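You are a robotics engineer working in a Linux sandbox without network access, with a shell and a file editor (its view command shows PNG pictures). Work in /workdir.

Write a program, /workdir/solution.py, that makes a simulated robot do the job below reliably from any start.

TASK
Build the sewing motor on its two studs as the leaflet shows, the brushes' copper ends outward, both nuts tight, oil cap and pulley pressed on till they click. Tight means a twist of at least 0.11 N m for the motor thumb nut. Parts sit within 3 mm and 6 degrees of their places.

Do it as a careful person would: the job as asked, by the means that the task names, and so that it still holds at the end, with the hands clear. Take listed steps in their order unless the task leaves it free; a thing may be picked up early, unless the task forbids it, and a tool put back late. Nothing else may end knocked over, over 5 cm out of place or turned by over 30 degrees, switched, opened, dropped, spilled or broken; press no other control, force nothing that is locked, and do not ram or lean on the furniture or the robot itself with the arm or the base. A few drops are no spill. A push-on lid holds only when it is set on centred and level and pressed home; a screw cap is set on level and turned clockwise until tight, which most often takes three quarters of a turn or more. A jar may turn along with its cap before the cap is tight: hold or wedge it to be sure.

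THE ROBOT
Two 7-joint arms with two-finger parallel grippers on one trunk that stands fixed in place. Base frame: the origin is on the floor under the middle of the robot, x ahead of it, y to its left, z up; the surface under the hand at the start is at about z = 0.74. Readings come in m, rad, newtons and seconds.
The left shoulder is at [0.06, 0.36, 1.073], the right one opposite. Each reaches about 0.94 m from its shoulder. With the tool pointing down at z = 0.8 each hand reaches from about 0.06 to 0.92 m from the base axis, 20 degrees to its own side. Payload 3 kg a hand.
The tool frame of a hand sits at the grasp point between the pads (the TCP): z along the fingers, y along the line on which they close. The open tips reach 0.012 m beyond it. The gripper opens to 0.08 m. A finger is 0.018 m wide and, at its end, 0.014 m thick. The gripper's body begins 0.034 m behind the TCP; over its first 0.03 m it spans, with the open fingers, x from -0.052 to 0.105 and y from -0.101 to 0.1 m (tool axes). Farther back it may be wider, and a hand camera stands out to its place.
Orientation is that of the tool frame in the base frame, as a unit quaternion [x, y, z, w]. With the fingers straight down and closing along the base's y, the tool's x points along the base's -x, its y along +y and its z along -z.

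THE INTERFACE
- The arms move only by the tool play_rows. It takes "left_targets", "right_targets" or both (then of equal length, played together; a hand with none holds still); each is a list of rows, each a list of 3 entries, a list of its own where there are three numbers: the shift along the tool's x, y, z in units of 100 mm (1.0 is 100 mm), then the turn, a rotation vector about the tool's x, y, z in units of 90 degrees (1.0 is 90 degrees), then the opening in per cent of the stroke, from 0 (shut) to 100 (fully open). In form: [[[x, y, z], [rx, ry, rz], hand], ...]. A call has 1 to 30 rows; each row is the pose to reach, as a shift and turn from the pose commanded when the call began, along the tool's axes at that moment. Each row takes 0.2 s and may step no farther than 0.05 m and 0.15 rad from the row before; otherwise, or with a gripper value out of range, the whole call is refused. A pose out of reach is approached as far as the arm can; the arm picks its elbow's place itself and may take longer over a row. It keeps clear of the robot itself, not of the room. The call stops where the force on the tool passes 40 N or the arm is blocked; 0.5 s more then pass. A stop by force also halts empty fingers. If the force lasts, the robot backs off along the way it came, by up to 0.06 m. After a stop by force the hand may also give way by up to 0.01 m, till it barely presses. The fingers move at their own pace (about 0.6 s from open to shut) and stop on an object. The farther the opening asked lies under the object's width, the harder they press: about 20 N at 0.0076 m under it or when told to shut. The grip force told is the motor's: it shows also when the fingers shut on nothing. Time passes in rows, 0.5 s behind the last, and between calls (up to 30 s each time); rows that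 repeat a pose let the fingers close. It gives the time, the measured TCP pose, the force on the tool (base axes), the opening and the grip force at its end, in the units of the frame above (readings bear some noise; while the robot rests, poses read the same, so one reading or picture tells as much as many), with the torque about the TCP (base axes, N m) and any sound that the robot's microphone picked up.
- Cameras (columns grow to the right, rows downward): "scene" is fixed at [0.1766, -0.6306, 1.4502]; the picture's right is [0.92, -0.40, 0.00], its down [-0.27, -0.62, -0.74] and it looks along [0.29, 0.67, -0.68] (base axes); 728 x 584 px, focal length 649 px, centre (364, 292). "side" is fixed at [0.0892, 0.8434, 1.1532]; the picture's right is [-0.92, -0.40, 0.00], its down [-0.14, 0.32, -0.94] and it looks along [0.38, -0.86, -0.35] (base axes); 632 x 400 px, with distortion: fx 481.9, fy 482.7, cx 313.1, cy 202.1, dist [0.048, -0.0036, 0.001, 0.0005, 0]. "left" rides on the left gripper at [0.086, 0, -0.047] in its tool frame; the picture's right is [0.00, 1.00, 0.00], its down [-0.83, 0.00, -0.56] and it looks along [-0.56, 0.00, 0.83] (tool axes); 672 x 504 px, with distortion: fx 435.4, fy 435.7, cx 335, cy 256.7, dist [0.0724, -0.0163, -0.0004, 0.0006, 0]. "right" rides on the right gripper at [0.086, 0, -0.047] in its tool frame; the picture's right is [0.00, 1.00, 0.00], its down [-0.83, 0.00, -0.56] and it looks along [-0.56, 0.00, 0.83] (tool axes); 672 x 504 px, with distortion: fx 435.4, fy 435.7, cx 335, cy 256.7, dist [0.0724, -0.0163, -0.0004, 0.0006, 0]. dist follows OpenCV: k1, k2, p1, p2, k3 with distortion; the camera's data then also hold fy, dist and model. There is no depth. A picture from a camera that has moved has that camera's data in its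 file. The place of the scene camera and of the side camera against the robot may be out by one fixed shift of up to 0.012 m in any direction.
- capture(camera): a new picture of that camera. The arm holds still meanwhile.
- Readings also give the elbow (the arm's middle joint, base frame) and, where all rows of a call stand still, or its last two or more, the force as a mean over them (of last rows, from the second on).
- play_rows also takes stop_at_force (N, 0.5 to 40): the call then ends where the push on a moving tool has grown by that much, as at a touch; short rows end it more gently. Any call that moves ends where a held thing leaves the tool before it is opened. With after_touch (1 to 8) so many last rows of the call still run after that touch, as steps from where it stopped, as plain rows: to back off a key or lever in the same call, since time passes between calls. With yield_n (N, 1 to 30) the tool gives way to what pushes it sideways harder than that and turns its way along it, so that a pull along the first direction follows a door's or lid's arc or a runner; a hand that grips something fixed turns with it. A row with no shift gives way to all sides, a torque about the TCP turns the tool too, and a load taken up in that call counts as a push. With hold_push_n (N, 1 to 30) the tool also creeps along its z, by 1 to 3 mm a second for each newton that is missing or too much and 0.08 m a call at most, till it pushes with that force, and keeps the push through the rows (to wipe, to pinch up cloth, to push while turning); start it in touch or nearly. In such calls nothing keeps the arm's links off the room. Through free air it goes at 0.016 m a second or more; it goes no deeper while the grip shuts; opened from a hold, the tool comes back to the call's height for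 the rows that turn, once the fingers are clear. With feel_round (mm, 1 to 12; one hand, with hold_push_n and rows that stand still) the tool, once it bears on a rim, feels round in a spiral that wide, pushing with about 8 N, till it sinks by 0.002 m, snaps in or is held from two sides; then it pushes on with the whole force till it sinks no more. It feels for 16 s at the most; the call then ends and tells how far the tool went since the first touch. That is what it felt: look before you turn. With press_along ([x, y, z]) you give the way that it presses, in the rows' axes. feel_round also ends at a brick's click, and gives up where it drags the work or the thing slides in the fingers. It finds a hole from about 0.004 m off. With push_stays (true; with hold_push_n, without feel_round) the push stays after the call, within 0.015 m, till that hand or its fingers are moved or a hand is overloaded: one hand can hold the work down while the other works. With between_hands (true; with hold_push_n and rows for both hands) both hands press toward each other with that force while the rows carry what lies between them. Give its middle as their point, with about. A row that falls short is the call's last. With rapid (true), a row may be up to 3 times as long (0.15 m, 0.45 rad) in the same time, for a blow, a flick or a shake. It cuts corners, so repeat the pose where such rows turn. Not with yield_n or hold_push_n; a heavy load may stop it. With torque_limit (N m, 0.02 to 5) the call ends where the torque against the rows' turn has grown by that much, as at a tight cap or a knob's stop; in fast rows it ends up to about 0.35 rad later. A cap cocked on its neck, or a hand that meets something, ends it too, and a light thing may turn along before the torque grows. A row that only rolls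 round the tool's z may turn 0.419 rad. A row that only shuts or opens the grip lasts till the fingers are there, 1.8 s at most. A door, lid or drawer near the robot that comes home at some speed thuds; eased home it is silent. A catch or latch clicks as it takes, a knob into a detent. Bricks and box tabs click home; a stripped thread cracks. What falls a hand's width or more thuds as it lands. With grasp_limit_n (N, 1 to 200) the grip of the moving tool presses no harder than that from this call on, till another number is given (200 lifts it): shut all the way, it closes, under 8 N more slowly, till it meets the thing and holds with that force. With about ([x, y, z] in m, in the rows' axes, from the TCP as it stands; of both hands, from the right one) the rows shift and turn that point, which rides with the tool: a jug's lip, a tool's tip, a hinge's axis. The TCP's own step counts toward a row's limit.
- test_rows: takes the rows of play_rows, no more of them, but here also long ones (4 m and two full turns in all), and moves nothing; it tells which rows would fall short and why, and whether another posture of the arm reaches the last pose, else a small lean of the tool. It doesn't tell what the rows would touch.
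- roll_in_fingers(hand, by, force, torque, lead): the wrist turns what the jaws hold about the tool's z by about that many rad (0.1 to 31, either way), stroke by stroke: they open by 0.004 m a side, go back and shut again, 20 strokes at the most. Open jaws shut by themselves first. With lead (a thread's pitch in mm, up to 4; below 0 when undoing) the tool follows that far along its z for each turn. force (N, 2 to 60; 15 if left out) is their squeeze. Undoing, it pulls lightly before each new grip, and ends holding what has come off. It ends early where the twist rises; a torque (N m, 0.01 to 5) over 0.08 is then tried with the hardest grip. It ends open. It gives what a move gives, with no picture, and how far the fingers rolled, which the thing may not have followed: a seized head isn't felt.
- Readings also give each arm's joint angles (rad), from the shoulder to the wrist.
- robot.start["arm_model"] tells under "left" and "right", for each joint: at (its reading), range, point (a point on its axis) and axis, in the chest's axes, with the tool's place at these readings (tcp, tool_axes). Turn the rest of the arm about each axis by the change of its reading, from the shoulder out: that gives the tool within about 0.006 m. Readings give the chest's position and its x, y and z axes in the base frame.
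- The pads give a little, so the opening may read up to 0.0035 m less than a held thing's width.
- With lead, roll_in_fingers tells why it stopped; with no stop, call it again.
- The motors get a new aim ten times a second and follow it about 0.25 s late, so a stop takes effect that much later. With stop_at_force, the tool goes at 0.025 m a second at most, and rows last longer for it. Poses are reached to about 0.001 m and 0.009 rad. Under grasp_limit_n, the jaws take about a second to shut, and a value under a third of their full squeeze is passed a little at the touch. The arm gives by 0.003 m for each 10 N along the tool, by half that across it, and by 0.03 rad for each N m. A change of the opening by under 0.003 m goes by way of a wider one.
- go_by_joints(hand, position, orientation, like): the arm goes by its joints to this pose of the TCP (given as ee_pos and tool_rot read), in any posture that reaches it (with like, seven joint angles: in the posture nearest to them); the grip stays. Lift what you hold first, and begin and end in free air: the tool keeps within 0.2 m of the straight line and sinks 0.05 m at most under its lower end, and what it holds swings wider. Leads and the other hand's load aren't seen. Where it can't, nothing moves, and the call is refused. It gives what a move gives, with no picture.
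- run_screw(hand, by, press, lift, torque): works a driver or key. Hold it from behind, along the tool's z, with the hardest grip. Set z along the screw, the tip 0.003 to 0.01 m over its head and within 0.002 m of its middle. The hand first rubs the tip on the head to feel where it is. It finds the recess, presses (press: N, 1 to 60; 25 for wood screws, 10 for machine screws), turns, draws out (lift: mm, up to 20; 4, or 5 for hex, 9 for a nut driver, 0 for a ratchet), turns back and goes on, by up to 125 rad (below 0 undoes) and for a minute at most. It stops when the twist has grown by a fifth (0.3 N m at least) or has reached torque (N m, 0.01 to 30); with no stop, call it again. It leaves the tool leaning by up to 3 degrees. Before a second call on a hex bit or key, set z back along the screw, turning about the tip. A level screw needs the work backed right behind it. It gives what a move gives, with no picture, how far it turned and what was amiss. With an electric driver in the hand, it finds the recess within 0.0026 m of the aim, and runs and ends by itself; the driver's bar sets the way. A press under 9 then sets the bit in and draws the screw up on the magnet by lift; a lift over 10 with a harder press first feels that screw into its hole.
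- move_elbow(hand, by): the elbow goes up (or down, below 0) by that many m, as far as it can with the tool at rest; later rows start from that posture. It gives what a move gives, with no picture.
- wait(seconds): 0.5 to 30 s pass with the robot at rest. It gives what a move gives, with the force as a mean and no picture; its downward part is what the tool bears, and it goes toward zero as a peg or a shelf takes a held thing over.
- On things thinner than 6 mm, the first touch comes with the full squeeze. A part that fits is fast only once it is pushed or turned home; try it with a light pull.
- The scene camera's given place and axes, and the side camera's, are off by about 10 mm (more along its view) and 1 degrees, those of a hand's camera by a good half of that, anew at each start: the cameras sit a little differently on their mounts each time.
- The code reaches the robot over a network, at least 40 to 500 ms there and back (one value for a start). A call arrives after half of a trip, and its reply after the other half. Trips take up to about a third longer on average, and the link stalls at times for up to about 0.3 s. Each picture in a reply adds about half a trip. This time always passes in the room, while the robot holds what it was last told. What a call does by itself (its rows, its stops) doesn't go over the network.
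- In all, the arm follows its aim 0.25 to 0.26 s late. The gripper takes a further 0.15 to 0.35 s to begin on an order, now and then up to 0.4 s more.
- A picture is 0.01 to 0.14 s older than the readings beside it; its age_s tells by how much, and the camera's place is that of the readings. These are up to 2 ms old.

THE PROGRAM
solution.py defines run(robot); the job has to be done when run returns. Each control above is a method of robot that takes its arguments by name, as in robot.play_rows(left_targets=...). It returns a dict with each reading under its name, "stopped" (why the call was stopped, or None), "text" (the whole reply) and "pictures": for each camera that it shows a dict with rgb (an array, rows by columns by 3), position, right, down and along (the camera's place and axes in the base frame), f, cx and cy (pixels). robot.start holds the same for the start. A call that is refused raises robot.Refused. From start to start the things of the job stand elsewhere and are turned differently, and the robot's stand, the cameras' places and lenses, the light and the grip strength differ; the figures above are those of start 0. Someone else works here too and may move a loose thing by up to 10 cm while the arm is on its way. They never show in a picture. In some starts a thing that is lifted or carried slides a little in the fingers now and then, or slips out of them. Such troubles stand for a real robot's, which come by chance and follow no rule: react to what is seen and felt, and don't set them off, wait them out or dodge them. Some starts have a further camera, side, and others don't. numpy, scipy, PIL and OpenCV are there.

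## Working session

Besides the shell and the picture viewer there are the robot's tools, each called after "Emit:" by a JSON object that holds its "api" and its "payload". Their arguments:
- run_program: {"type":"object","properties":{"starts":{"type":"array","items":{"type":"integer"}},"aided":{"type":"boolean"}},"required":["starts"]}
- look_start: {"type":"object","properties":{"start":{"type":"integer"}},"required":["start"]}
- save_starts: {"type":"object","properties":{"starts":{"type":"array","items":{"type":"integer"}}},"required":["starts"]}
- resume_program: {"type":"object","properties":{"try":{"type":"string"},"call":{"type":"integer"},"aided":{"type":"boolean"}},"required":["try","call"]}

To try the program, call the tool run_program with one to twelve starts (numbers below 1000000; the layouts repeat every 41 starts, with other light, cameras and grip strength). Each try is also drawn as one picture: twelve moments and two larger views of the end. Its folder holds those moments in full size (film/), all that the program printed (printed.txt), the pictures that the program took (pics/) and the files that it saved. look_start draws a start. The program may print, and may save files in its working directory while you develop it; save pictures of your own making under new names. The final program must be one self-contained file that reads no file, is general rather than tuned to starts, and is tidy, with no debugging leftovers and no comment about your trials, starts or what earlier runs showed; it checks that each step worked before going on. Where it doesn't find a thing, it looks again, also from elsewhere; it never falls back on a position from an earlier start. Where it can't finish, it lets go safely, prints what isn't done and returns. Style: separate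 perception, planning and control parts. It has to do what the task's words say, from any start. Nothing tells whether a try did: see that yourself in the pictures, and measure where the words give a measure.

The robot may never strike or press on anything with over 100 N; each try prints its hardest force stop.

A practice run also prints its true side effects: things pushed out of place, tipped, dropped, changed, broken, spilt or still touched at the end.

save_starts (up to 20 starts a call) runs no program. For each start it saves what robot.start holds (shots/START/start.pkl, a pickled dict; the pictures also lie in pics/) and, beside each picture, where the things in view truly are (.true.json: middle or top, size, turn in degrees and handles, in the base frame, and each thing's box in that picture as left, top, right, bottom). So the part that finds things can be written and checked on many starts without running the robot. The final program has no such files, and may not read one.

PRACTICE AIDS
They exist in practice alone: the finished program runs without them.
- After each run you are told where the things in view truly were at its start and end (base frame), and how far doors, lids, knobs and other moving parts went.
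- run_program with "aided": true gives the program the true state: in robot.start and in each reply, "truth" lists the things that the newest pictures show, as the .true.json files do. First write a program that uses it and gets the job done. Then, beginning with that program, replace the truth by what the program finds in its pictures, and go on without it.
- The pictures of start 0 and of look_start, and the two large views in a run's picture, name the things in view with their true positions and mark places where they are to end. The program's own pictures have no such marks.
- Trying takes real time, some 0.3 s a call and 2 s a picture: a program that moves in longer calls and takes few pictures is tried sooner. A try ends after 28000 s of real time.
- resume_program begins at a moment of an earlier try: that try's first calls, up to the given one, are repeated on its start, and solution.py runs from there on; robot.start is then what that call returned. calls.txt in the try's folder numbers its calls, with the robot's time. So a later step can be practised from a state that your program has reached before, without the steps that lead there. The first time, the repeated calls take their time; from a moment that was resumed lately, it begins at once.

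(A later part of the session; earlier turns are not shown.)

```bash
cd /workdir; cat src/e2_find.py src/e3_track.py
```

```text
# ======================================================================================
# Perception: finding and measuring parts
# ======================================================================================

SMALL = 0.025
LIKELY, SURE, RARELY = 0.22, 0.45, 0.94
FLAT_SPREAD = np.array([6 * MM, 6 * MM, 0.03 * MM, 0.1 * DEG, 0.1 * DEG, 15 * DEG])
TIPPED_SPREAD = np.array([6 * MM, 6 * MM, 0.3 * MM, 4 * DEG, 4 * DEG, 15 * DEG])


def fit(views, shape, pose, spread, axes=np.eye(3), screens=(), reaches=(4, 3, 2, 2)):
    """The pose near the given one that suits the views best; spread is how far it may be off along and about axes."""
    outlines = [o for o in (Outline.of(view, shape, pose, screens, 300) for view in views) if len(o.points) > 8]
    offset = np.zeros(6)
    for reach in reaches if outlines else ():
        middle, rows = apply(pose, shape.middle), []
        for outline in outlines:
            normals, misses, weights = outline.match(pose, reach)
            rows.append((misses, weights, leverage(*outline.pulls(pose, normals), middle, axes)))
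        step = robust_step(*map(np.concatenate, zip(*rows)), max(1.0, reach / 2), spread, offset)
        offset += step
        pose = nudged(frame(middle), np.r_[axes @ step[:3], axes @ step[3:]]) @ shifted(pose, -middle)
    return pose


def seen_in(views, point, margin=0.0):
    """The views that show point, and margin round it."""
    ring = point + margin * np.array([[0, 0, 0], X, -X, Y, -Y])
    return [view for view in views if view.shows(view.project(ring)).all() and (point - view.eye) @ view.pose[:3, 2] > 0.03]


class Sighting(Part):
    """A part as some views suggest it: lying in one of its ways (rest), flat or tipped off the board's edge."""

    def __init__(self, room, kind, rest, yaw, xy, tip=0.0):
        R = turn(room.edge_hinge(xy) * tip) @ turn(Z * yaw) @ rest
        super().__init__(kind, room.rest_pose(kind.shape, R, xy, TABLE_Z if tip else None))
        self.room, self.rest, self.yaw, self.tip = room, rest, yaw, tip

    def resembles(self, other):
        period = self.kind.period if abs(self.rest[2, 2]) > 0.5 else 2 * np.pi
        turned = abs(wrap(self.yaw - other.yaw, period)) if period else 0
        return np.linalg.norm(self.middle - other.middle) + (turned + abs(self.tip - other.tip) / 3) * self.shape.radius < 0.003

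    def refine(self, views, screens=()):
        for reaches in ((5, 3), (3, 2), (2, 2))[:3 if self.tip else 2]:
            self.pose = fit(views, self.shape, self.pose, TIPPED_SPREAD if self.tip else FLAT_SPREAD, screens=screens, reaches=reaches)
            self.pose = self.room.rest_pose(self.shape, self.pose[:3, :3], self.middle, TABLE_Z if self.tip else None)
        usual = self.rest is self.kind.rests[0] and not self.tip
        self.merit = merit_of(views, self, screens) * (1 if usual else RARELY)
        return self

    def again(self, view, screens=()):
        """The same sighting, measured anew in another view."""
        found = copy.copy(self)
        found.pose = shifted(self.pose, slid(view, self.shape, self.pose, 0.004)[1] - self.middle)
        return found.refine([view], screens)


def copper_lead(views, pose):
    """How much warmer a brush looks where its copper end should be than at its other end."""
    def warmth(view, points):
        points = points[~BRUSH.shape.hides(points, apply(inverse(pose), view.eye))]
        pixels = view.project(apply(pose, points))
        tints = view.tints(pixels[view.shows(pixels)])
        return np.mean(tints @ [1, -0.5, 0.3]) if len(tints) else np.nan

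    leads = [warmth(view, COPPER_END) - warmth(view, COPPER_END * [1, -0.6, 1]) for view in views]
    return np.mean([lead for lead in leads if np.isfinite(lead)] or [0])


def colour_merit(views, part):
    core = apply(part.pose, part.shape.core)
    merit = min(1.0, 0.25 + 1.25 * np.mean([view.colour_share(core, part.kind.colours) for view in views]))
    return merit * np.interp(copper_lead(views, part.pose), (0, 0.35), (0.5, 1)) if part.kind is BRUSH else merit


def edge_merit(views, part, screens=()):
    support = np.concatenate([Outline.of(view, part.shape, part.pose, screens, 300).support(part.pose) for view in views])
    return support.sum() / (len(support) + 10)


def merit_of(views, part, screens=()):
    """How well the views bear out a part's edges and colours (0 to 1)."""
    return edge_merit(views, part, screens) * colour_merit(views, part)


def slid(view, shape, pose, reach):
    """Where, within reach, the view bears out a shape best: the merit, and the place of the shape's middle."""
    middle = apply(pose, shape.middle)
    shift, merit = Outline(view, shape.sketch(apply(inverse(pose), view.eye))).slide(pose, int(reach * view.scale_at(middle)) + 1)
    return merit, view.on_plane(view.project(middle) + shift, middle[2])[0]


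def tips_at(room, shape, rest, point):
    """The angles by which a shape at point may be tipped off the board's edge."""
    half, step = np.ptp(shape.points @ rest[:2].T, axis=0).max() / 2, BOARD_Z - TABLE_Z
    if half < 0.01 or not -0.008 < room.board_gap(point) < half + 0.008:
        return [0]
    return [0, *np.linspace(np.arcsin(step / (2 * half)), np.arcsin(min(step / half, 0.72)), 3)]


def guesses(room, view, kind, spot, reach):
    """For each way that a kind may lie, the best guesses within reach of spot, where the colours suit it too."""
    shape, scale, found = kind.shape, view.scale_at(spot), []
    for rest in kind.rests:
        period = kind.period if abs(rest[2, 2]) > 0.5 else 2 * np.pi
        yaws = np.linspace(0, period, int(np.clip(period * shape.radius * scale / 8, 10 * period / np.pi, 72)) or 1, endpoint=False)
        height = room.floor(spot) - ((shape.points - shape.middle) @ rest[2]).min()
        middle = view.on_plane(view.project(spot), height)[0]
        tries = [(*slid(view, shape, upright(middle, yaw) @ frame(-rest @ shape.middle, rest), reach), yaw) for yaw in yaws]
        for _, xy, yaw in sorted(tries, key=lambda t: -t[0])[:3]:
            for tip in tips_at(room, shape, rest, xy):
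                guess = Sighting(room, kind, rest, yaw, xy, tip)
                guess.pose = shifted(guess.pose, view.on_plane(view.project(xy), guess.middle[2])[0] - guess.middle)
                merit, middle = slid(view, shape, guess.pose, 0.006)
                guess = Sighting(room, kind, rest, yaw, middle, tip)
                guess.merit = merit * colour_merit([view], guess)
                found.append(guess)
    return sorted(found, key=lambda guess: -guess.merit)


def silhouette(view, part, grow=0):
    """The pixels that a part covers."""
    mask = np.zeros(view.usable.shape, np.uint8)
    pixels = view.project(apply(part.pose, part.shape.skin))
    width = int(np.ceil(0.0022 * view.scale_at(part.middle)))
    for u, v in np.unique(np.round(pixels / 2).astype(int) * 2, axis=0):
        cv2.circle(mask, (int(u), int(v)), width + grow, 1, -1)
    return mask > 0


def busy_spots(room, views, known):
    """Places on and round the board where a view has edges of more than one direction that no known part accounts for."""
    spots = []
    for view in views:
        free = view.usable > 0
        for part in known:
            if np.abs(view.project(part.middle) - view.centre).max() < 450:
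                free &= ~silhouette(view, part, 3)
        size = int(0.02 * view.scale_at(view.on_plane(view.centre, BOARD_Z)[0])) | 1
        maps = view.edge_maps[:, View.RIM:-View.RIM, View.RIM:-View.RIM]
        density = np.array([cv2.blur(edges * free.astype(np.float32), (size, size)) for edges in maps]) / 255
        busy = cv2.GaussianBlur(np.minimum(density, np.roll(density, len(density) // 2, axis=0)).max(0), (0, 0), size / 5)
        rows, columns = np.nonzero((busy == cv2.dilate(busy, np.ones((size, size)))) & (busy > 0.055) & free)
        for pixel, strength in zip(np.c_[columns, rows], busy[rows, columns]):
            spot = view.on_plane(pixel, BOARD_Z + 0.005)[0]
            sight = np.linspace(view.on_plane(pixel, TABLE_Z)[0], view.eye, 16)
            if room.may_hold(spot) and room.headroom(spot) > -0.006 and room.leaflet_gap(sight).min() > 0.001:
                spots.append((strength, spot, view))
    return spots


def overlap(a, b):
    """Whether two parts would take up the same room."""
    if np.linalg.norm(a.middle - b.middle) > a.shape.radius + b.shape.radius:
        return False
    small, large = sorted((a, b), key=lambda part: part.shape.radius)
    points = apply(inverse(large.pose) @ small.pose, small.shape.core)
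    return bool(np.mean(large.shape.inside(points)) > 0.1 or np.linalg.norm((a.middle - b.middle)[:2]) < 0.8 * np.sort(large.shape.high - large.shape.low)[1] / 2)


def best_at(room, views, kind, spot, view, known, reach=None):
    """The best sighting of one kind near a spot that view shows; None if there is no likely one."""
    rough = [guess for guess in guesses(room, view, kind, spot, reach or 0.7 * kind.shape.radius + 0.003)
             if not any(overlap(guess, part) for part in known)]
    started, found = [], []
    for guess in rough:
        alike = [other for other in started if other.rest is guess.rest and bool(other.tip) == bool(guess.tip)]
        if guess.merit > max(0.1, 0.7 * rough[0].merit) and len(alike) < 2 and not any(map(guess.resembles, alike)):
            started.append(guess)
            near = sorted(seen_in(views, guess.middle), key=lambda view: -view.scale_at(guess.middle))[:3] or [view]
            found.append(guess.refine(near, [p for p in known if np.linalg.norm(p.middle - guess.middle) < 0.13]))
    return max(found, key=lambda sighting: sighting.merit, default=None)


def likely_spots(kind, spots):
    """The spots that have a kind's colours round them, the best first, and no more than two at one place."""
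    radius = min(kind.shape.radius, 0.035)
    disc = np.array([[r * np.cos(a), r * np.sin(a), 0] for r in (0.15, 0.4, 0.65) for a in np.arange(0, 6.2, 0.4)]) * radius
    rated = [(strength * share, spot, view) for strength, spot, view in spots
             if (share := view.colour_share(spot + disc, kind.colours)) > 0.12]
    chosen = []
    for _, spot, view in sorted(rated, key=lambda rating: -rating[0]):
        if sum(np.linalg.norm(spot - other) < 0.6 * radius + 0.004 for other, _ in chosen) < 2:
            chosen.append((spot, view))
    return chosen


def find_parts(room, views, wanted, known):
    """Sightings of the wanted kinds among the things that aren't known; those that it doesn't find are left out."""
    spots, found, small = busy_spots(room, views, known), [], []
    for kind in sorted(set(wanted), key=lambda kind: -kind.shape.volume):
        rivals = [other for other in wanted if other in look_alikes(kind)]
        taken = [s for s in small if s.merit > SURE + 0.1 and s.kind not in rivals]
        sightings, sure = [], []
        for spot, view in likely_spots(kind, spots)[:24]:
            if len(sure) < len(rivals) and not any(covers(s, view, spot) for s in sure + taken):
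                sighting = best_at(room, views, kind, spot, view, known + found)
                if sighting and sighting.merit > LIKELY:
                    sightings.append(sighting)
                    sure += [sighting] * bool(sighting.merit > SURE and not any(overlap(sighting, s) for s in sure))
        if kind.shape.radius < SMALL:
            small += sightings
        elif sightings:
            found.append(max(sightings, key=lambda sighting: sighting.merit))
            spots = [(strength, spot, view) for strength, spot, view in spots if not covers(found[-1], view, spot)]
    return found + share_out(small, [kind for kind in wanted if kind.shape.radius < SMALL])


def covers(part, view, spot):
    """Whether, in a view, a part accounts for what is seen at spot."""
    gaps = np.linalg.norm(view.project(apply(part.pose, part.shape.skin)) - view.project(spot), axis=1)
    return gaps.min() < 0.003 * view.scale_at(spot)


def share_out(sightings, wanted):
    """Picks sightings at different places for the wanted kinds, so that their merits add up to the most."""
    places = []
    for sighting in sorted(sightings, key=lambda sighting: -sighting.merit):
        place = next((place for place in places if overlap(place[0], sighting)), None)
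        if place is None:
            places.append([sighting])
        else:
            place.append(sighting)
    best = [[next((s for s in place if s.kind is kind and s.merit > LIKELY), None) for kind in wanted] for place in places]
    merits = np.array([[s.merit if s else 0 for s in row] for row in best]).reshape(len(places), len(wanted))
    return [best[k][n] for k, n in zip(*optimize.linear_sum_assignment(-merits)) if best[k][n]]


# ======================================================================================
# Perception: keeping track of what is known
# ======================================================================================

HELD_SPREAD = np.array([1.5 * MM, 0.2 * MM, 0.08 * MM, 0.1 * DEG, 0.2 * DEG, 0.2 * DEG])
SLID_SPREAD = np.array([5 * MM, 0.2 * MM, 3 * MM, 0.2 * DEG, 8 * DEG, 0.3 * DEG])
LEANING_SPREAD = np.array([4 * MM, 4 * MM, 0.1 * MM, 4 * DEG, 4 * DEG, 0.1 * DEG])
SHAFT_END = Kind("shaft end", [Lathe([(0, 108, 0), (3.1, 108, 0), (3.1, 120.6), (1.9, 122), (0, 122)])], ["steel"])


def screens_for(room, part):
    """The parts that may hide some of this one."""
    return [other for other in room.parts if other is not part
            and np.linalg.norm(other.middle - part.middle) < other.shape.radius + part.shape.radius + 0.03]


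def refit(views, part, reach, screens=(), spread=FLAT_SPREAD):
    """The part, at its own height, where the views show it within reach of its known place; with the merit of that."""
    near = sorted(seen_in(views, part.middle), key=lambda view: -view.scale_at(part.middle))[:3] or views[:1]
    pose = shifted(part.pose, slid(near[0], part.shape, part.pose, reach)[1] - part.middle) if reach else part.pose
    found = Part(part.kind, fit(near, part.shape, pose, spread, screens=screens))
    found.merit, found.on_peg = merit_of(near, found, screens), part.on_peg
    return found


def find_base(room, views):
    """The motor's base, from single views whose cameras need not be calibrated."""
    found = []
    for spot, view in likely_spots(BASE, busy_spots(room, views, []))[:10]:
        found += filter(None, [best_at(room, [view], BASE, spot, view, [])])
        if any(sighting.merit > SURE for sighting in found):
            break
    return max((sighting for sighting in found if sighting.merit > LIKELY), key=lambda sighting: sighting.merit, default=None)


def find_pegged(room, views):
    """The parts on the board's own pegs; the board's pose is made to suit them."""
    places = np.array([place for _, place in PEGS]) * MM
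    parts = [refit(views, Part(kind, room.board @ frame(place), on_peg=True), 0.006) for (kind, _), place in zip(PEGS, places)]
    seen = apply(inverse(room.board), [part.pose[:3, 3] for part in parts])
    good = np.array([part.merit > 0.35 for part in parts]) & (np.linalg.norm(seen - places, axis=1) < 0.008)
    if good.sum() >= 3:
        a, b = places[good] - places[good].mean(0), seen[good] - seen[good].mean(0)
        change = upright((0, 0, 0), np.arctan2(np.cross(a, b)[:, 2].sum(), np.sum(a[:, :2] * b[:, :2])))
        room.board = room.board @ shifted(change, (seen[good].mean(0) - apply(change, places[good].mean(0))) * [1, 1, 0])
    return [part if ok else Part(part.kind, room.board @ frame(place), on_peg=True) for part, place, ok in zip(parts, places, good)]


def resight(room, view, part):
    """A part as a close view shows it. It may turn out to be a look-alike, or to lie another way; None if it isn't there."""
    screens = screens_for(room, part)
    if part.kind is ARMATURE and part.on_peg:
        pivot = room.stand.pose[:3, 3] + Z * room.stand.shape.high[2]
        leans = [0 * X] + [turn(Z * bearing) @ X * lean for lean in (3 * DEG, 6 * DEG) for bearing in np.arange(0, 6.2, np.pi / 4)]
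        poses = [frame(pivot, turn(lean)) @ frame(Z * -STAND_DEPTH) for lean in leans]
        poses.sort(key=lambda pose: -Outline(view, part.shape.sketch(apply(inverse(pose), view.eye))).slide(pose, 2)[1])
        found = [refit([view], Part(ARMATURE, pose, on_peg=True), 0, spread=LEANING_SPREAD) for pose in poses[:4]]
    elif part.on_peg:
        found = [refit([view], part, 0.005, screens)]
    else:
        found = [part.again(view, screens)] if isinstance(part, Sighting) else []
        if part.shape.radius < SMALL or not found or found[0].merit < SURE:
            found += [best_at(room, [view], kind, part.middle, view, screens, 0.014) for kind in look_alikes(part.kind)]
    return max((sighting for sighting in found if sighting and sighting.merit > 0.3), key=lambda sighting: sighting.merit, default=None)


def measure_load(view, load, screens=()):
    """How a held part sits in the tool frame, and whether it has slid there; None if it can't be made out."""
    def fitted(in_hand, spread):
        part = Part(load.kind, fit([view], load.shape, view.tool @ in_hand, spread, view.tool[:3, :3], screens, (6, 4, 3, 2)))
        return edge_merit([view], part, screens), inverse(view.tool) @ part.pose

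    merit, in_hand = fitted(load.in_hand, HELD_SPREAD)
    if merit > SURE and gap_between(in_hand, load.in_hand)[0] < 1.5 * MM:
        return in_hand, False
    starts = [frame([x, 0, z], turn(Y * pitch * DEG)) @ load.in_hand
              for x in np.arange(-6, 6.1, 2) * MM for z in np.arange(-2, 10.1, 2) * MM for pitch in (-16, -8, 0, 8, 16)]
    edges = Outline.of(view, load.shape, view.tool @ load.in_hand, screens, 120)
    starts.sort(key=lambda start: -edges.slide(view.tool @ start, 2)[1])
    slid_merit, slid_in_hand = max((fitted(start, SLID_SPREAD) for start in starts[:6]), key=lambda result: result[0])
    if slid_merit > max(merit + 0.08, 0.3):
        return slid_in_hand, True
    return (in_hand, False) if merit > 0.25 else None


def measure_motor(view, motor, load=None):
    """Sets the motor to where a view shows its base; False if it isn't near its known place."""
    screens = [part for part in motor.parts[1:] if part.shape.radius > 0.016]
    screens += [Part(load.kind, view.tool @ load.in_hand)] if load else []
    for reach in (0, 0.012):
        base = refit([view], motor.base, reach, screens)
        if base.merit > 0.4:
            motor.move_to(frame([*base.pose[:2, 3], BOARD_Z], turn(Z * yaw_of(base.pose))))
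            return True
    return False


def measure_shaft(view, motor, load=None):
    """Sets the armature's lean to where a view shows the end of its shaft."""
    armature = motor.last(ARMATURE)
    foot = motor.base.pose @ frame(Z * 27 * MM)
    end = refit([view], Part(SHAFT_END, foot), 0.0025, [Part(load.kind, view.tool @ load.in_hand)] if load else [])
    if end.merit > 0.3 and gap_between(end.pose, foot)[0] < 0.0035:
        armature.pose = frame(foot[:3, 3], swing(Z, end.middle - foot[:3, 3]) @ foot[:3, :3])
```

```bash
cd /workdir; cat src/f_kin.py src/g_room.py src/h_route.py src/k_arm.py
```

```text
# ======================================================================================
# Planning: reach
# ======================================================================================

LEAST_SLACK = 0.06


def grip_axes(heading, lean=0.0):
    """Tool axes with the fingers down and the camera towards heading; a lean raises the camera's side."""
    return turn(Z * heading) @ turn(Y * -lean) @ np.diag([1.0, -1.0, -1.0])


class Chain:
    """The joints of one arm."""

    def __init__(self, model, chest):
        self.home = np.array(model["at"])
        self.low, self.high = np.array(model["range"]).T
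        self.axes = unit(model["axis"])
        self.pivots = np.array(model["point"]) + chest
        self.tool = frame(np.array(model["tcp"]) + chest, np.array(model["tool_axes"]).T)
        self.side = np.sign(self.pivots[0, 1])
        self.cross = np.array([np.cross(np.eye(3), a) for a in self.axes])

    def links(self, Q):
        """For postures Q (n x 7): how each link has moved from the home posture (n x 7 x 4 x 4)."""
        a = (Q - self.home)[..., None, None]
        steps = np.zeros(Q.shape + (4, 4))
        steps[..., :3, :3] = np.eye(3) + np.sin(a) * self.cross + (1 - np.cos(a)) * (self.cross @ self.cross)
        steps[..., :3, 3] = self.pivots - (steps[..., :3, :3] @ self.pivots[..., None])[..., 0]
        steps[..., 3, 3] = 1
        for k in range(1, 7):
            steps[:, k] = steps[:, k - 1] @ steps[:, k]
        return steps

    def tools(self, Q):
        return self.links(Q)[:, 6] @ self.tool

    def solve(self, poses, Q, rounds=25, ease=0.0):
        """Postures near Q that put the tool at poses, and which of them do; ease steers clear of the limits."""
        Q = np.array(Q, float)
        for k in range(rounds + 1):
            L = self.links(Q)
            T = L[:, 6] @ self.tool
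            miss = np.c_[poses[:, :3, 3] - T[:, :3, 3], turn_vector(poses[:, :3, :3] @ T[:, :3, :3].transpose(0, 2, 1))]
            if k == rounds or (not ease and np.abs(miss).max() < 1e-4):
                return Q, np.abs(miss).max(1) < 1e-3
            axes = (L[..., :3, :3] @ self.axes[..., None])[..., 0]
            pivots = (L[..., :3, :3] @ self.pivots[..., None])[..., 0] + L[..., :3, 3]
            J = np.concatenate([np.cross(axes, T[:, None, :3, 3] - pivots), axes], -1)
            pull = np.zeros_like(Q)
            if ease and k < rounds - 4:
                pull = ease * (np.maximum(self.low + 0.6 - Q, 0) - np.maximum(Q - self.high + 0.6, 0))
                pull[:, 2] -= 0.05 * ease * Q[:, 2]
            Jt = J.transpose(0, 2, 1)
            wanted = miss[..., None] - Jt @ pull[..., None]
            step = pull + (J @ np.linalg.solve(Jt @ J + 3e-4 * np.eye(6), wanted))[..., 0]
            step /= np.maximum(1, np.abs(step).max(1, keepdims=True) / 0.45)
            Q = np.clip(Q + step, self.low, self.high)

    def slack(self, Q):
        """How far the postures stay from the joints' limits and from a straight elbow."""
        return np.minimum(np.minimum(Q - self.low, self.high - Q).min(-1), Q[..., 3] - 0.45)

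    def seeds(self, pose):
        """Elbow-up postures from which to look for a pose."""
        way = pose[:3, 3] - 0.2 * pose[:3, 2] - self.pivots[0]
        bearing = -self.side * np.arctan2(way[1], way[0])
        spin = wrap(bearing + self.side * (yaw_of(pose) + np.pi) + 0.8) - 0.8
        spins = [spin] + [s for s in (spin - 2 * np.pi, spin + 2 * np.pi) if self.low[6] - 0.7 < s < self.high[6] + 0.7]
        return np.clip([[bearing - swivel, 0.3, swivel, 2.0, 0, 0.8, s] for s in spins for swivel in (0, 0.9, -0.9)],
                       self.low, self.high)

    def balls(self, Q):
        """Balls that cover the forearm and the wrist: their centres (n x m x 3) and radii."""
        L = self.links(Q)
        elbow, wrist, seventh = ((L[:, k, :3, :3] @ self.pivots[k]) + L[:, k, :3, 3] for k in (3, 5, 6))
        across = L[:, 5, :3, :3] @ self.axes[5]
        centres = [elbow, (2 * elbow + wrist) / 3, (elbow + 2 * wrist) / 3, wrist + 0.06 * across, wrist - 0.06 * across,
                   wrist, seventh + 0.1 * (L[:, 6, :3, :3] @ self.axes[6])]
        return np.stack(centres, 1), np.array([0.09, 0.085, 0.1, 0.07, 0.07, 0.07, 0.07])

    def postures(self, poses, now):
        """For each pose, a posture with room in all joints and near the present one, and its cost (inf: none)."""
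        seeds = [self.seeds(T) for T in poses]
        owner = np.repeat(np.arange(len(poses)), [len(s) for s in seeds])
        Q, ok = self.solve(poses[owner], np.vstack(seeds), rounds=18, ease=0.6)
        slack = self.slack(Q)
        cost = 6 * np.maximum(0.4 - slack, 0) + 0.3 * np.abs(Q[:, 2]) + 0.4 * np.abs(Q[:, 4]) + 0.12 * np.abs(Q - now).sum(1)
        cost[~ok | (slack < LEAST_SLACK)] = np.inf
        best = [np.flatnonzero(owner == k)[cost[owner == k].argmin()] for k in range(len(poses))]
        return Q[best], cost[best]

    def follows(self, poses, Q):
        """Postures near Q for poses close by, and which of them have room in all joints."""
        found, ok = self.solve(poses, np.broadcast_to(Q, (len(poses), 7)), rounds=12, ease=0.3)
        return found, ok & (self.slack(found) > LEAST_SLACK)


# ======================================================================================
# Planning: clearance
# ======================================================================================

BOARD_RIM = np.vstack([np.linspace(np.r_[BOARD_HALF * a, 0], np.r_[BOARD_HALF * b, 0], 300)
                       for a, b in zip([(1, 1), (1, -1), (-1, -1), (-1, 1)], [(1, -1), (-1, -1), (-1, 1), (1, 1)])])


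def box_gap(boxes, points):
    """For sets of points (... x n x 3) in the tool frame: how far the nearest stays outside the boxes."""
    x, y, z = points[..., 0], np.abs(points[..., 1]), points[..., 2]
    gap = np.full(points.shape[:-2], np.inf)
    for low, high in boxes:
        out = np.maximum(np.maximum(low[0] - x, x - high[0]), np.maximum(low[2] - z, z - high[2]))
        out = np.maximum(out, np.maximum(low[1] - y if low[1] > 0 else -np.inf, y - high[1]))
        gap = np.minimum(gap, out.min(-1, initial=np.inf))
    return gap


class Room:
    """The board, the leaflet behind it, the space left to the bins beside it, and the parts known so far."""

    def __init__(self):
        self.board = None
        self.leaflet = None
        self.stand = None
        self.parts = []

    def board_gap(self, points):
        """How far points lie outside the board's outline (below 0: within)."""
        return (np.abs(apply(inverse(self.board), points)[..., :2]) - BOARD_HALF).max(-1)

    def may_hold(self, point):
        """Whether a loose part may lie there."""
        return self.board_gap(point) < 0.11 and apply(inverse(self.board), point)[0] > TABLE_FRONT

    def floor(self, points, spread=0.0):
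        return np.where(self.board_gap(points) < spread, BOARD_Z, TABLE_Z)

    def edge_hinge(self, point):
        """The axis about which a thing at point tips off the nearest edge of the board."""
        local = apply(inverse(self.board), point)[:2]
        edge = np.argmax(np.abs(local) - BOARD_HALF)
        return np.cross(Z, self.board[:3, edge] * np.sign(local[edge]))

    def rest_pose(self, shape, R, xy, level=None):
        """The pose of a shape that is turned by R and set down with its middle over xy."""
        place = np.array([*xy[:2], 0])
        place[2] = (level or self.floor(place)) - ((shape.points - shape.middle) @ R[2]).min()
        return frame(place - R @ shape.middle, R)

    def leaflet_gap(self, points):
        """How far points stay from the leaflet; while that isn't measured, it is given all the room it may need."""
        if self.leaflet is None:
            foot, half = self.board @ frame(X * (BOARD_HALF[0] + 0.01)), BOARD_HALF[1]
        else:
            foot, half = self.leaflet, LEAFLET_HALF
        local, z = apply(inverse(foot), points), points[..., 2]
        before = (z - TABLE_Z) * np.sin(LEAFLET_LEAN) - local[..., 0] * np.cos(LEAFLET_LEAN)
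        return np.maximum(np.maximum(before, np.abs(local[..., 1]) - half), z - LEAFLET_TOP)

    def headroom(self, points):
        """How far points stay from the fixed things."""
        z = points[..., 2]
        if self.board is None:
            return z - LEAFLET_TOP
        local = apply(inverse(self.board), points)
        beyond = np.abs(local[..., 1]) - BOARD_HALF[1]
        bins = np.minimum(np.maximum(np.maximum(BIN_FRONT - local[..., 0], 0.003 - beyond), z - BIN_TOP),
                          np.maximum(0.14 - beyond, z - BIN_TOP + 0.02))
        return np.minimum(np.minimum(self.leaflet_gap(points) - 0.006, bins), z - self.floor(points, 1.5 * MM))

    def points(self, near, reach, ignore=()):
        """The surface points of the parts that come within reach of any of the places near."""
        clouds = [apply(p.pose, p.shape.skin) for p in self.parts if p not in ignore
                  and np.linalg.norm(near - p.middle, axis=-1).min() < reach + p.shape.radius]
        return np.vstack(clouds + [np.zeros((0, 3))]).astype(np.float32)

    def fixed_gap(self, poses, boxes):
        """For tool poses (n x 4 x 4): the room between the boxes of the hand and the fixed things."""
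        corners = box_corners(boxes) @ poses[:, :3, :3].transpose(0, 2, 1) + poses[:, None, :3, 3]
        gap = self.headroom(corners).min(1)
        for k in np.flatnonzero((corners[..., 2].min(1) < BOARD_Z) & (gap > 0)):
            gap[k] = min(gap[k], box_gap(boxes, apply(inverse(poses[k]) @ self.board, BOARD_RIM)))
        return gap

    def parts_gap(self, poses, boxes, ignore=()):
        """For tool poses: the room between the boxes of the hand and the parts, up to 0.03."""
        R, p = poses[:, :3, :3].astype(np.float32), poses[:, None, :3, 3].astype(np.float32)
        points = self.points(poses[:, :3, 3] - 0.07 * poses[:, :3, 2], 0.2, ignore)
        lowest = (box_corners(boxes) @ R.transpose(0, 2, 1) + p)[..., 2].min(1)
        return np.array([min(0.03, box_gap(boxes, (points[points[:, 2] > lowest[k] - 0.03] - p[k]) @ R[k])) for k in range(len(poses))])

    def hand_gap(self, poses, opening, load=None, ignore=()):
        """For tool poses: the room round the hand and its load (points in the tool frame)."""
        boxes = hand_boxes(opening, load)
        gap = self.fixed_gap(poses, boxes)
        return np.minimum(gap, self.parts_gap(poses, boxes, ignore)) if gap.min() > -0.002 else gap

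    def arm_gap(self, chain, Q, ignore=()):
        """For postures Q: the room round the forearm and the wrist."""
        centres, radii = chain.balls(Q)
        rim = centres[:, :, None] + radii[:, None, None] * unit([-Z, X - Z, X, Y - Z, -Y - Z])
        gap = self.headroom(rim).min((1, 2))
        tall = self.points(centres.reshape(-1, 3), radii.max() + 0.03, ignore)[::3]
        if len(tall):
            for k in range(len(Q)):
                gap[k] = min(gap[k], (np.linalg.norm(tall[:, None] - centres[k], axis=-1) - radii).min())
        return gap


# ======================================================================================
# Planning: routes and looks
# ======================================================================================

class Trouble(Exception):
    """A step went wrong in a way that a new attempt may cure."""


def line_between(A, B, count):
    """Poses evenly spread from A (left out) to B."""
    step = np.r_[B[:3, 3] - A[:3, 3], turn_vector(B[:3, :3] @ A[:3, :3].T)]
    return np.array([nudged(A, step * k / count) for k in range(1, count + 1)])


def swing_is_clear(room, arm, start, end):
    """Whether the arm can go by its joints from one posture to another."""
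    Q = start + np.linspace(0, 1, 8 + int(12 * np.abs(end - start).max()))[:, None] * (end - start)
    poses = arm.chain.tools(Q)
    path = poses[:, :3, 3]
    chord = unit(path[-1] - path[0])
    along = np.clip((path - path[0]) @ chord, 0, np.linalg.norm(path[-1] - path[0]))
    if np.linalg.norm(path - path[0] - along[:, None] * chord, axis=1).max() > 0.17 or path[:, 2].min() < min(path[0, 2], path[-1, 2]) - 0.04:
        return False
    wanted = np.clip(0.004 + 0.04 * np.minimum(np.abs(Q - start).max(1), np.abs(Q - end).max(1)), 0, 0.02)
    return bool(np.all(room.hand_gap(poses, arm.span, arm.load_points) > wanted) and np.all(room.arm_gap(arm.chain, Q) > 0))


def plan_route(room, arm, goal, posture):
    """Legs to the goal: (pose, None) goes straight, (pose, posture) goes by the joints."""
    def raised(pose, start, level):
        if level <= pose[2, 3] + 0.01:
            return pose, start
        line = line_between(pose, shifted(pose, Z * (level - pose[2, 3])), 4)
        Q, ok = arm.chain.follows(line, start)
        gap = room.hand_gap(line, arm.span, arm.load_points)
        return (line[-1], Q[-1]) if ok.all() and gap.min() > 0.002 else None

    levels = (0, 0.86, 0.93, 0.99, 1.06, 1.13)
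    ups = {level: raised(arm.aim, arm.joints, level) for level in levels}
    downs = {level: raised(goal, posture, level) for level in levels}
    pairs = [(ups[a], downs[b]) for a, b in sorted(itertools.product(levels, repeat=2), key=lambda ab: (max(ab), sum(ab)))
             if ups[a] and downs[b] and (a == 0 or ups[a][0] is not arm.aim) and (b == 0 or downs[b][0] is not goal)]

    def legs(up, down, via=()):
        return [(up[0], None)] * (up[0] is not arm.aim) + list(via) + [down] + [(goal, None)] * (down[0] is not goal)

    for up, down in pairs:
        if swing_is_clear(room, arm, up[1], down[1]):
            return legs(up, down)
    for up, down in pairs[::-1][:6]:
        for lift in (0, 0.12, 0.25):
            middle = (up[1] + down[1]) / 2 - lift * np.eye(7)[1]
            if swing_is_clear(room, arm, up[1], middle) and swing_is_clear(room, arm, middle, down[1]):
                return legs(up, down, [(arm.chain.tools(middle[None])[0], middle)])
    raise Trouble("no clear way for the %s arm" % arm.side)


def pose_that_sees(point, distance, heading, slant):
    """The tool pose whose camera sees point from distance, looking slant away from straight down."""
    R = grip_axes(heading, CAMERA_PITCH - slant)
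    return frame(point - R @ (CAMERA_MOUNT[:3, 3] + distance * CAMERA_MOUNT[:3, 2]), R)


def first_clear(room, arm, poses, costs, margin=0.015):
    """The cheapest of the poses that the arm reaches with room to spare: (cost, pose, posture) or None."""
    poses = np.array(poses)
    Q, cost = arm.chain.postures(poses, arm.joints)
    cost = cost + costs
    for k in np.argsort(cost)[:np.isfinite(cost).sum()]:
        if room.hand_gap(poses[k:k + 1], arm.span, arm.load_points)[0] > margin and room.arm_gap(arm.chain, Q[k:k + 1])[0] > 0.005:
            return cost[k], poses[k], Q[k]
    return None


def plan_look(room, arm, point, distance, headings, slant=0.0):
    """A look at point, as near to the wish as the arm allows: (cost, pose, posture) or None."""
    for turns, slants, backs in (((0,), (0,), (0,)), ((0, -25, 25), (0, -15, 15), (0, 0.04)),
                                 ((0, -50, 50, -90, 90, 135, -135, 180), (0, -20, 20, 35), (0, 0.05, 0.12))):
        options = list(itertools.product(headings, turns, slants, backs))
        poses = [pose_that_sees(point, distance + back, heading + t * DEG, slant + s * DEG) for heading, t, s, back in options]
        found = first_clear(room, arm, poses, [abs(t) / 25 + abs(s) / 12 + back / 0.04 for _, t, s, back in options])
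        if found:
            return found
    return None


# ======================================================================================
# Control: one arm
# ======================================================================================

class Arm:
    """Moves one arm, and keeps its last readings, the pose it was told (aim) and what it holds."""

    def __init__(self, robot, side):
        self.robot, self.side = robot, side
        self.chain = Chain(robot.start["arm_model"][side], np.array(robot.start["chest position"]))
        self.camera = Camera(side)
        self.read(robot.start)
        self.aim = self.pose
        self.opening = min(self.width, FULL_OPENING)
        self.load = None
        self.parked = False

    def read(self, reply):
        self.pose = frame(reply[self.side + "_ee_pos"], Rotation.from_quat(reply[self.side + "_tool_rot"]).as_matrix())
        self.joints = np.array(reply[self.side + "_joint angles"])
        self.force = np.array(reply.get(self.side + "_mean force", reply[self.side + "_force"]))
        self.torque = np.array(reply[self.side + "_wrist_torque"])
        self.width = reply[self.side + "_width"]
        self.stopped = reply.get("stopped")
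        self.heard = " ".join(line for line in reply.get("text", "").splitlines() if line.startswith("heard"))

    @property
    def span(self):
        """The opening to reckon with for clearance."""
        return self.width if self.load else self.opening

    @property
    def load_points(self):
        return apply(self.load.in_hand, self.load.shape.points) if self.load else None

    def play(self, rows, **options):
        """Plays rows of (pose, opening); True if they all ran."""
        base = inverse(self.aim)
        targets = [[list((base @ pose)[:3, 3] / 0.1), list(turn_vector((base @ pose)[:3, :3]) / (np.pi / 2)),
                    float(np.clip(100 * opening / FULL_OPENING, 0, 100))] for pose, opening in rows]
        start = self.aim
        self.read(self.robot.play_rows(**{self.side + "_targets": targets}, **options))
        self.aim, self.opening = rows[-1]
        self.parked = False
        distance, angle = gap_between(self.aim, self.pose)
        pressing = np.linalg.norm(self.force) > 4
        if self.stopped or (not pressing and (distance > 0.004 or angle > 0.03)):
            unturned = gap_between(start, self.aim)[1] < 1e-6 and angle < 0.03
            self.aim = frame(self.pose[:3, 3], (start if unturned else self.pose)[:3, :3])
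            return False
        return True

    def move(self, target, pace=0.045, rest=0, opening=None, **options):
        """Goes straight to target in rows of pace metres, then rests for some rows; True if it got there."""
        opening = self.opening if opening is None else opening
        distance, angle = gap_between(self.aim, target)
        line = line_between(self.aim, target, int(max(1, np.ceil(distance / pace), np.ceil(angle / 0.14))))
        rows = [(pose, opening) for pose in line] + [(target, opening)] * rest
        return all(self.play(rows[k:k + 30], **options) for k in range(0, len(rows), 30))

    def go(self, target, **options):
        if not self.move(target, **options):
            raise Trouble("the %s arm didn't get there (%s)" % (self.side, self.stopped or "out of reach"))

    def grip(self, opening):
        self.play([(self.aim, opening)])

    def wait(self, seconds=0.5):
        self.read(self.robot.wait(seconds=seconds))

    def travel(self, room, goal, posture):
        """Goes to goal by a route that keeps clear of the room."""
        for pose, joints in plan_route(room, self, goal, posture):
            if joints is None:
                self.go(pose)
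                continue
            try:
                self.read(self.robot.go_by_joints(hand=self.side, position=list(pose[:3, 3]), like=list(joints),
                                                  orientation=list(Rotation.from_matrix(pose[:3, :3]).as_quat())))
            except self.robot.Refused as refusal:
                raise Trouble("the %s arm refused a move: %s" % (self.side, refusal))
            self.parked = False
            self.aim = self.pose if self.stopped else pose
            if self.stopped:
                raise Trouble("the %s arm was stopped on its way (%s)" % (self.side, self.stopped))

    def park(self, room):
        """Swings out to its own side, where the other arm doesn't come."""
        if not self.parked:
            place = self.chain.pivots[0] * [1, 1, 0] + [0.3, 0.3 * self.chain.side, 1.13]
            found = first_clear(room, self, [frame(place, grip_axes(h * DEG)) for h in range(0, 360, 45)], 0)
            self.travel(room, *found[1:])
            self.parked = True

    def look(self):
        """A picture, once the arm has come to rest."""
        self.wait()
        picture = self.robot.capture(camera=self.side)["pictures"][self.side]
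        return View(picture, self.camera, self.pose[:3, 3], self.width)
```

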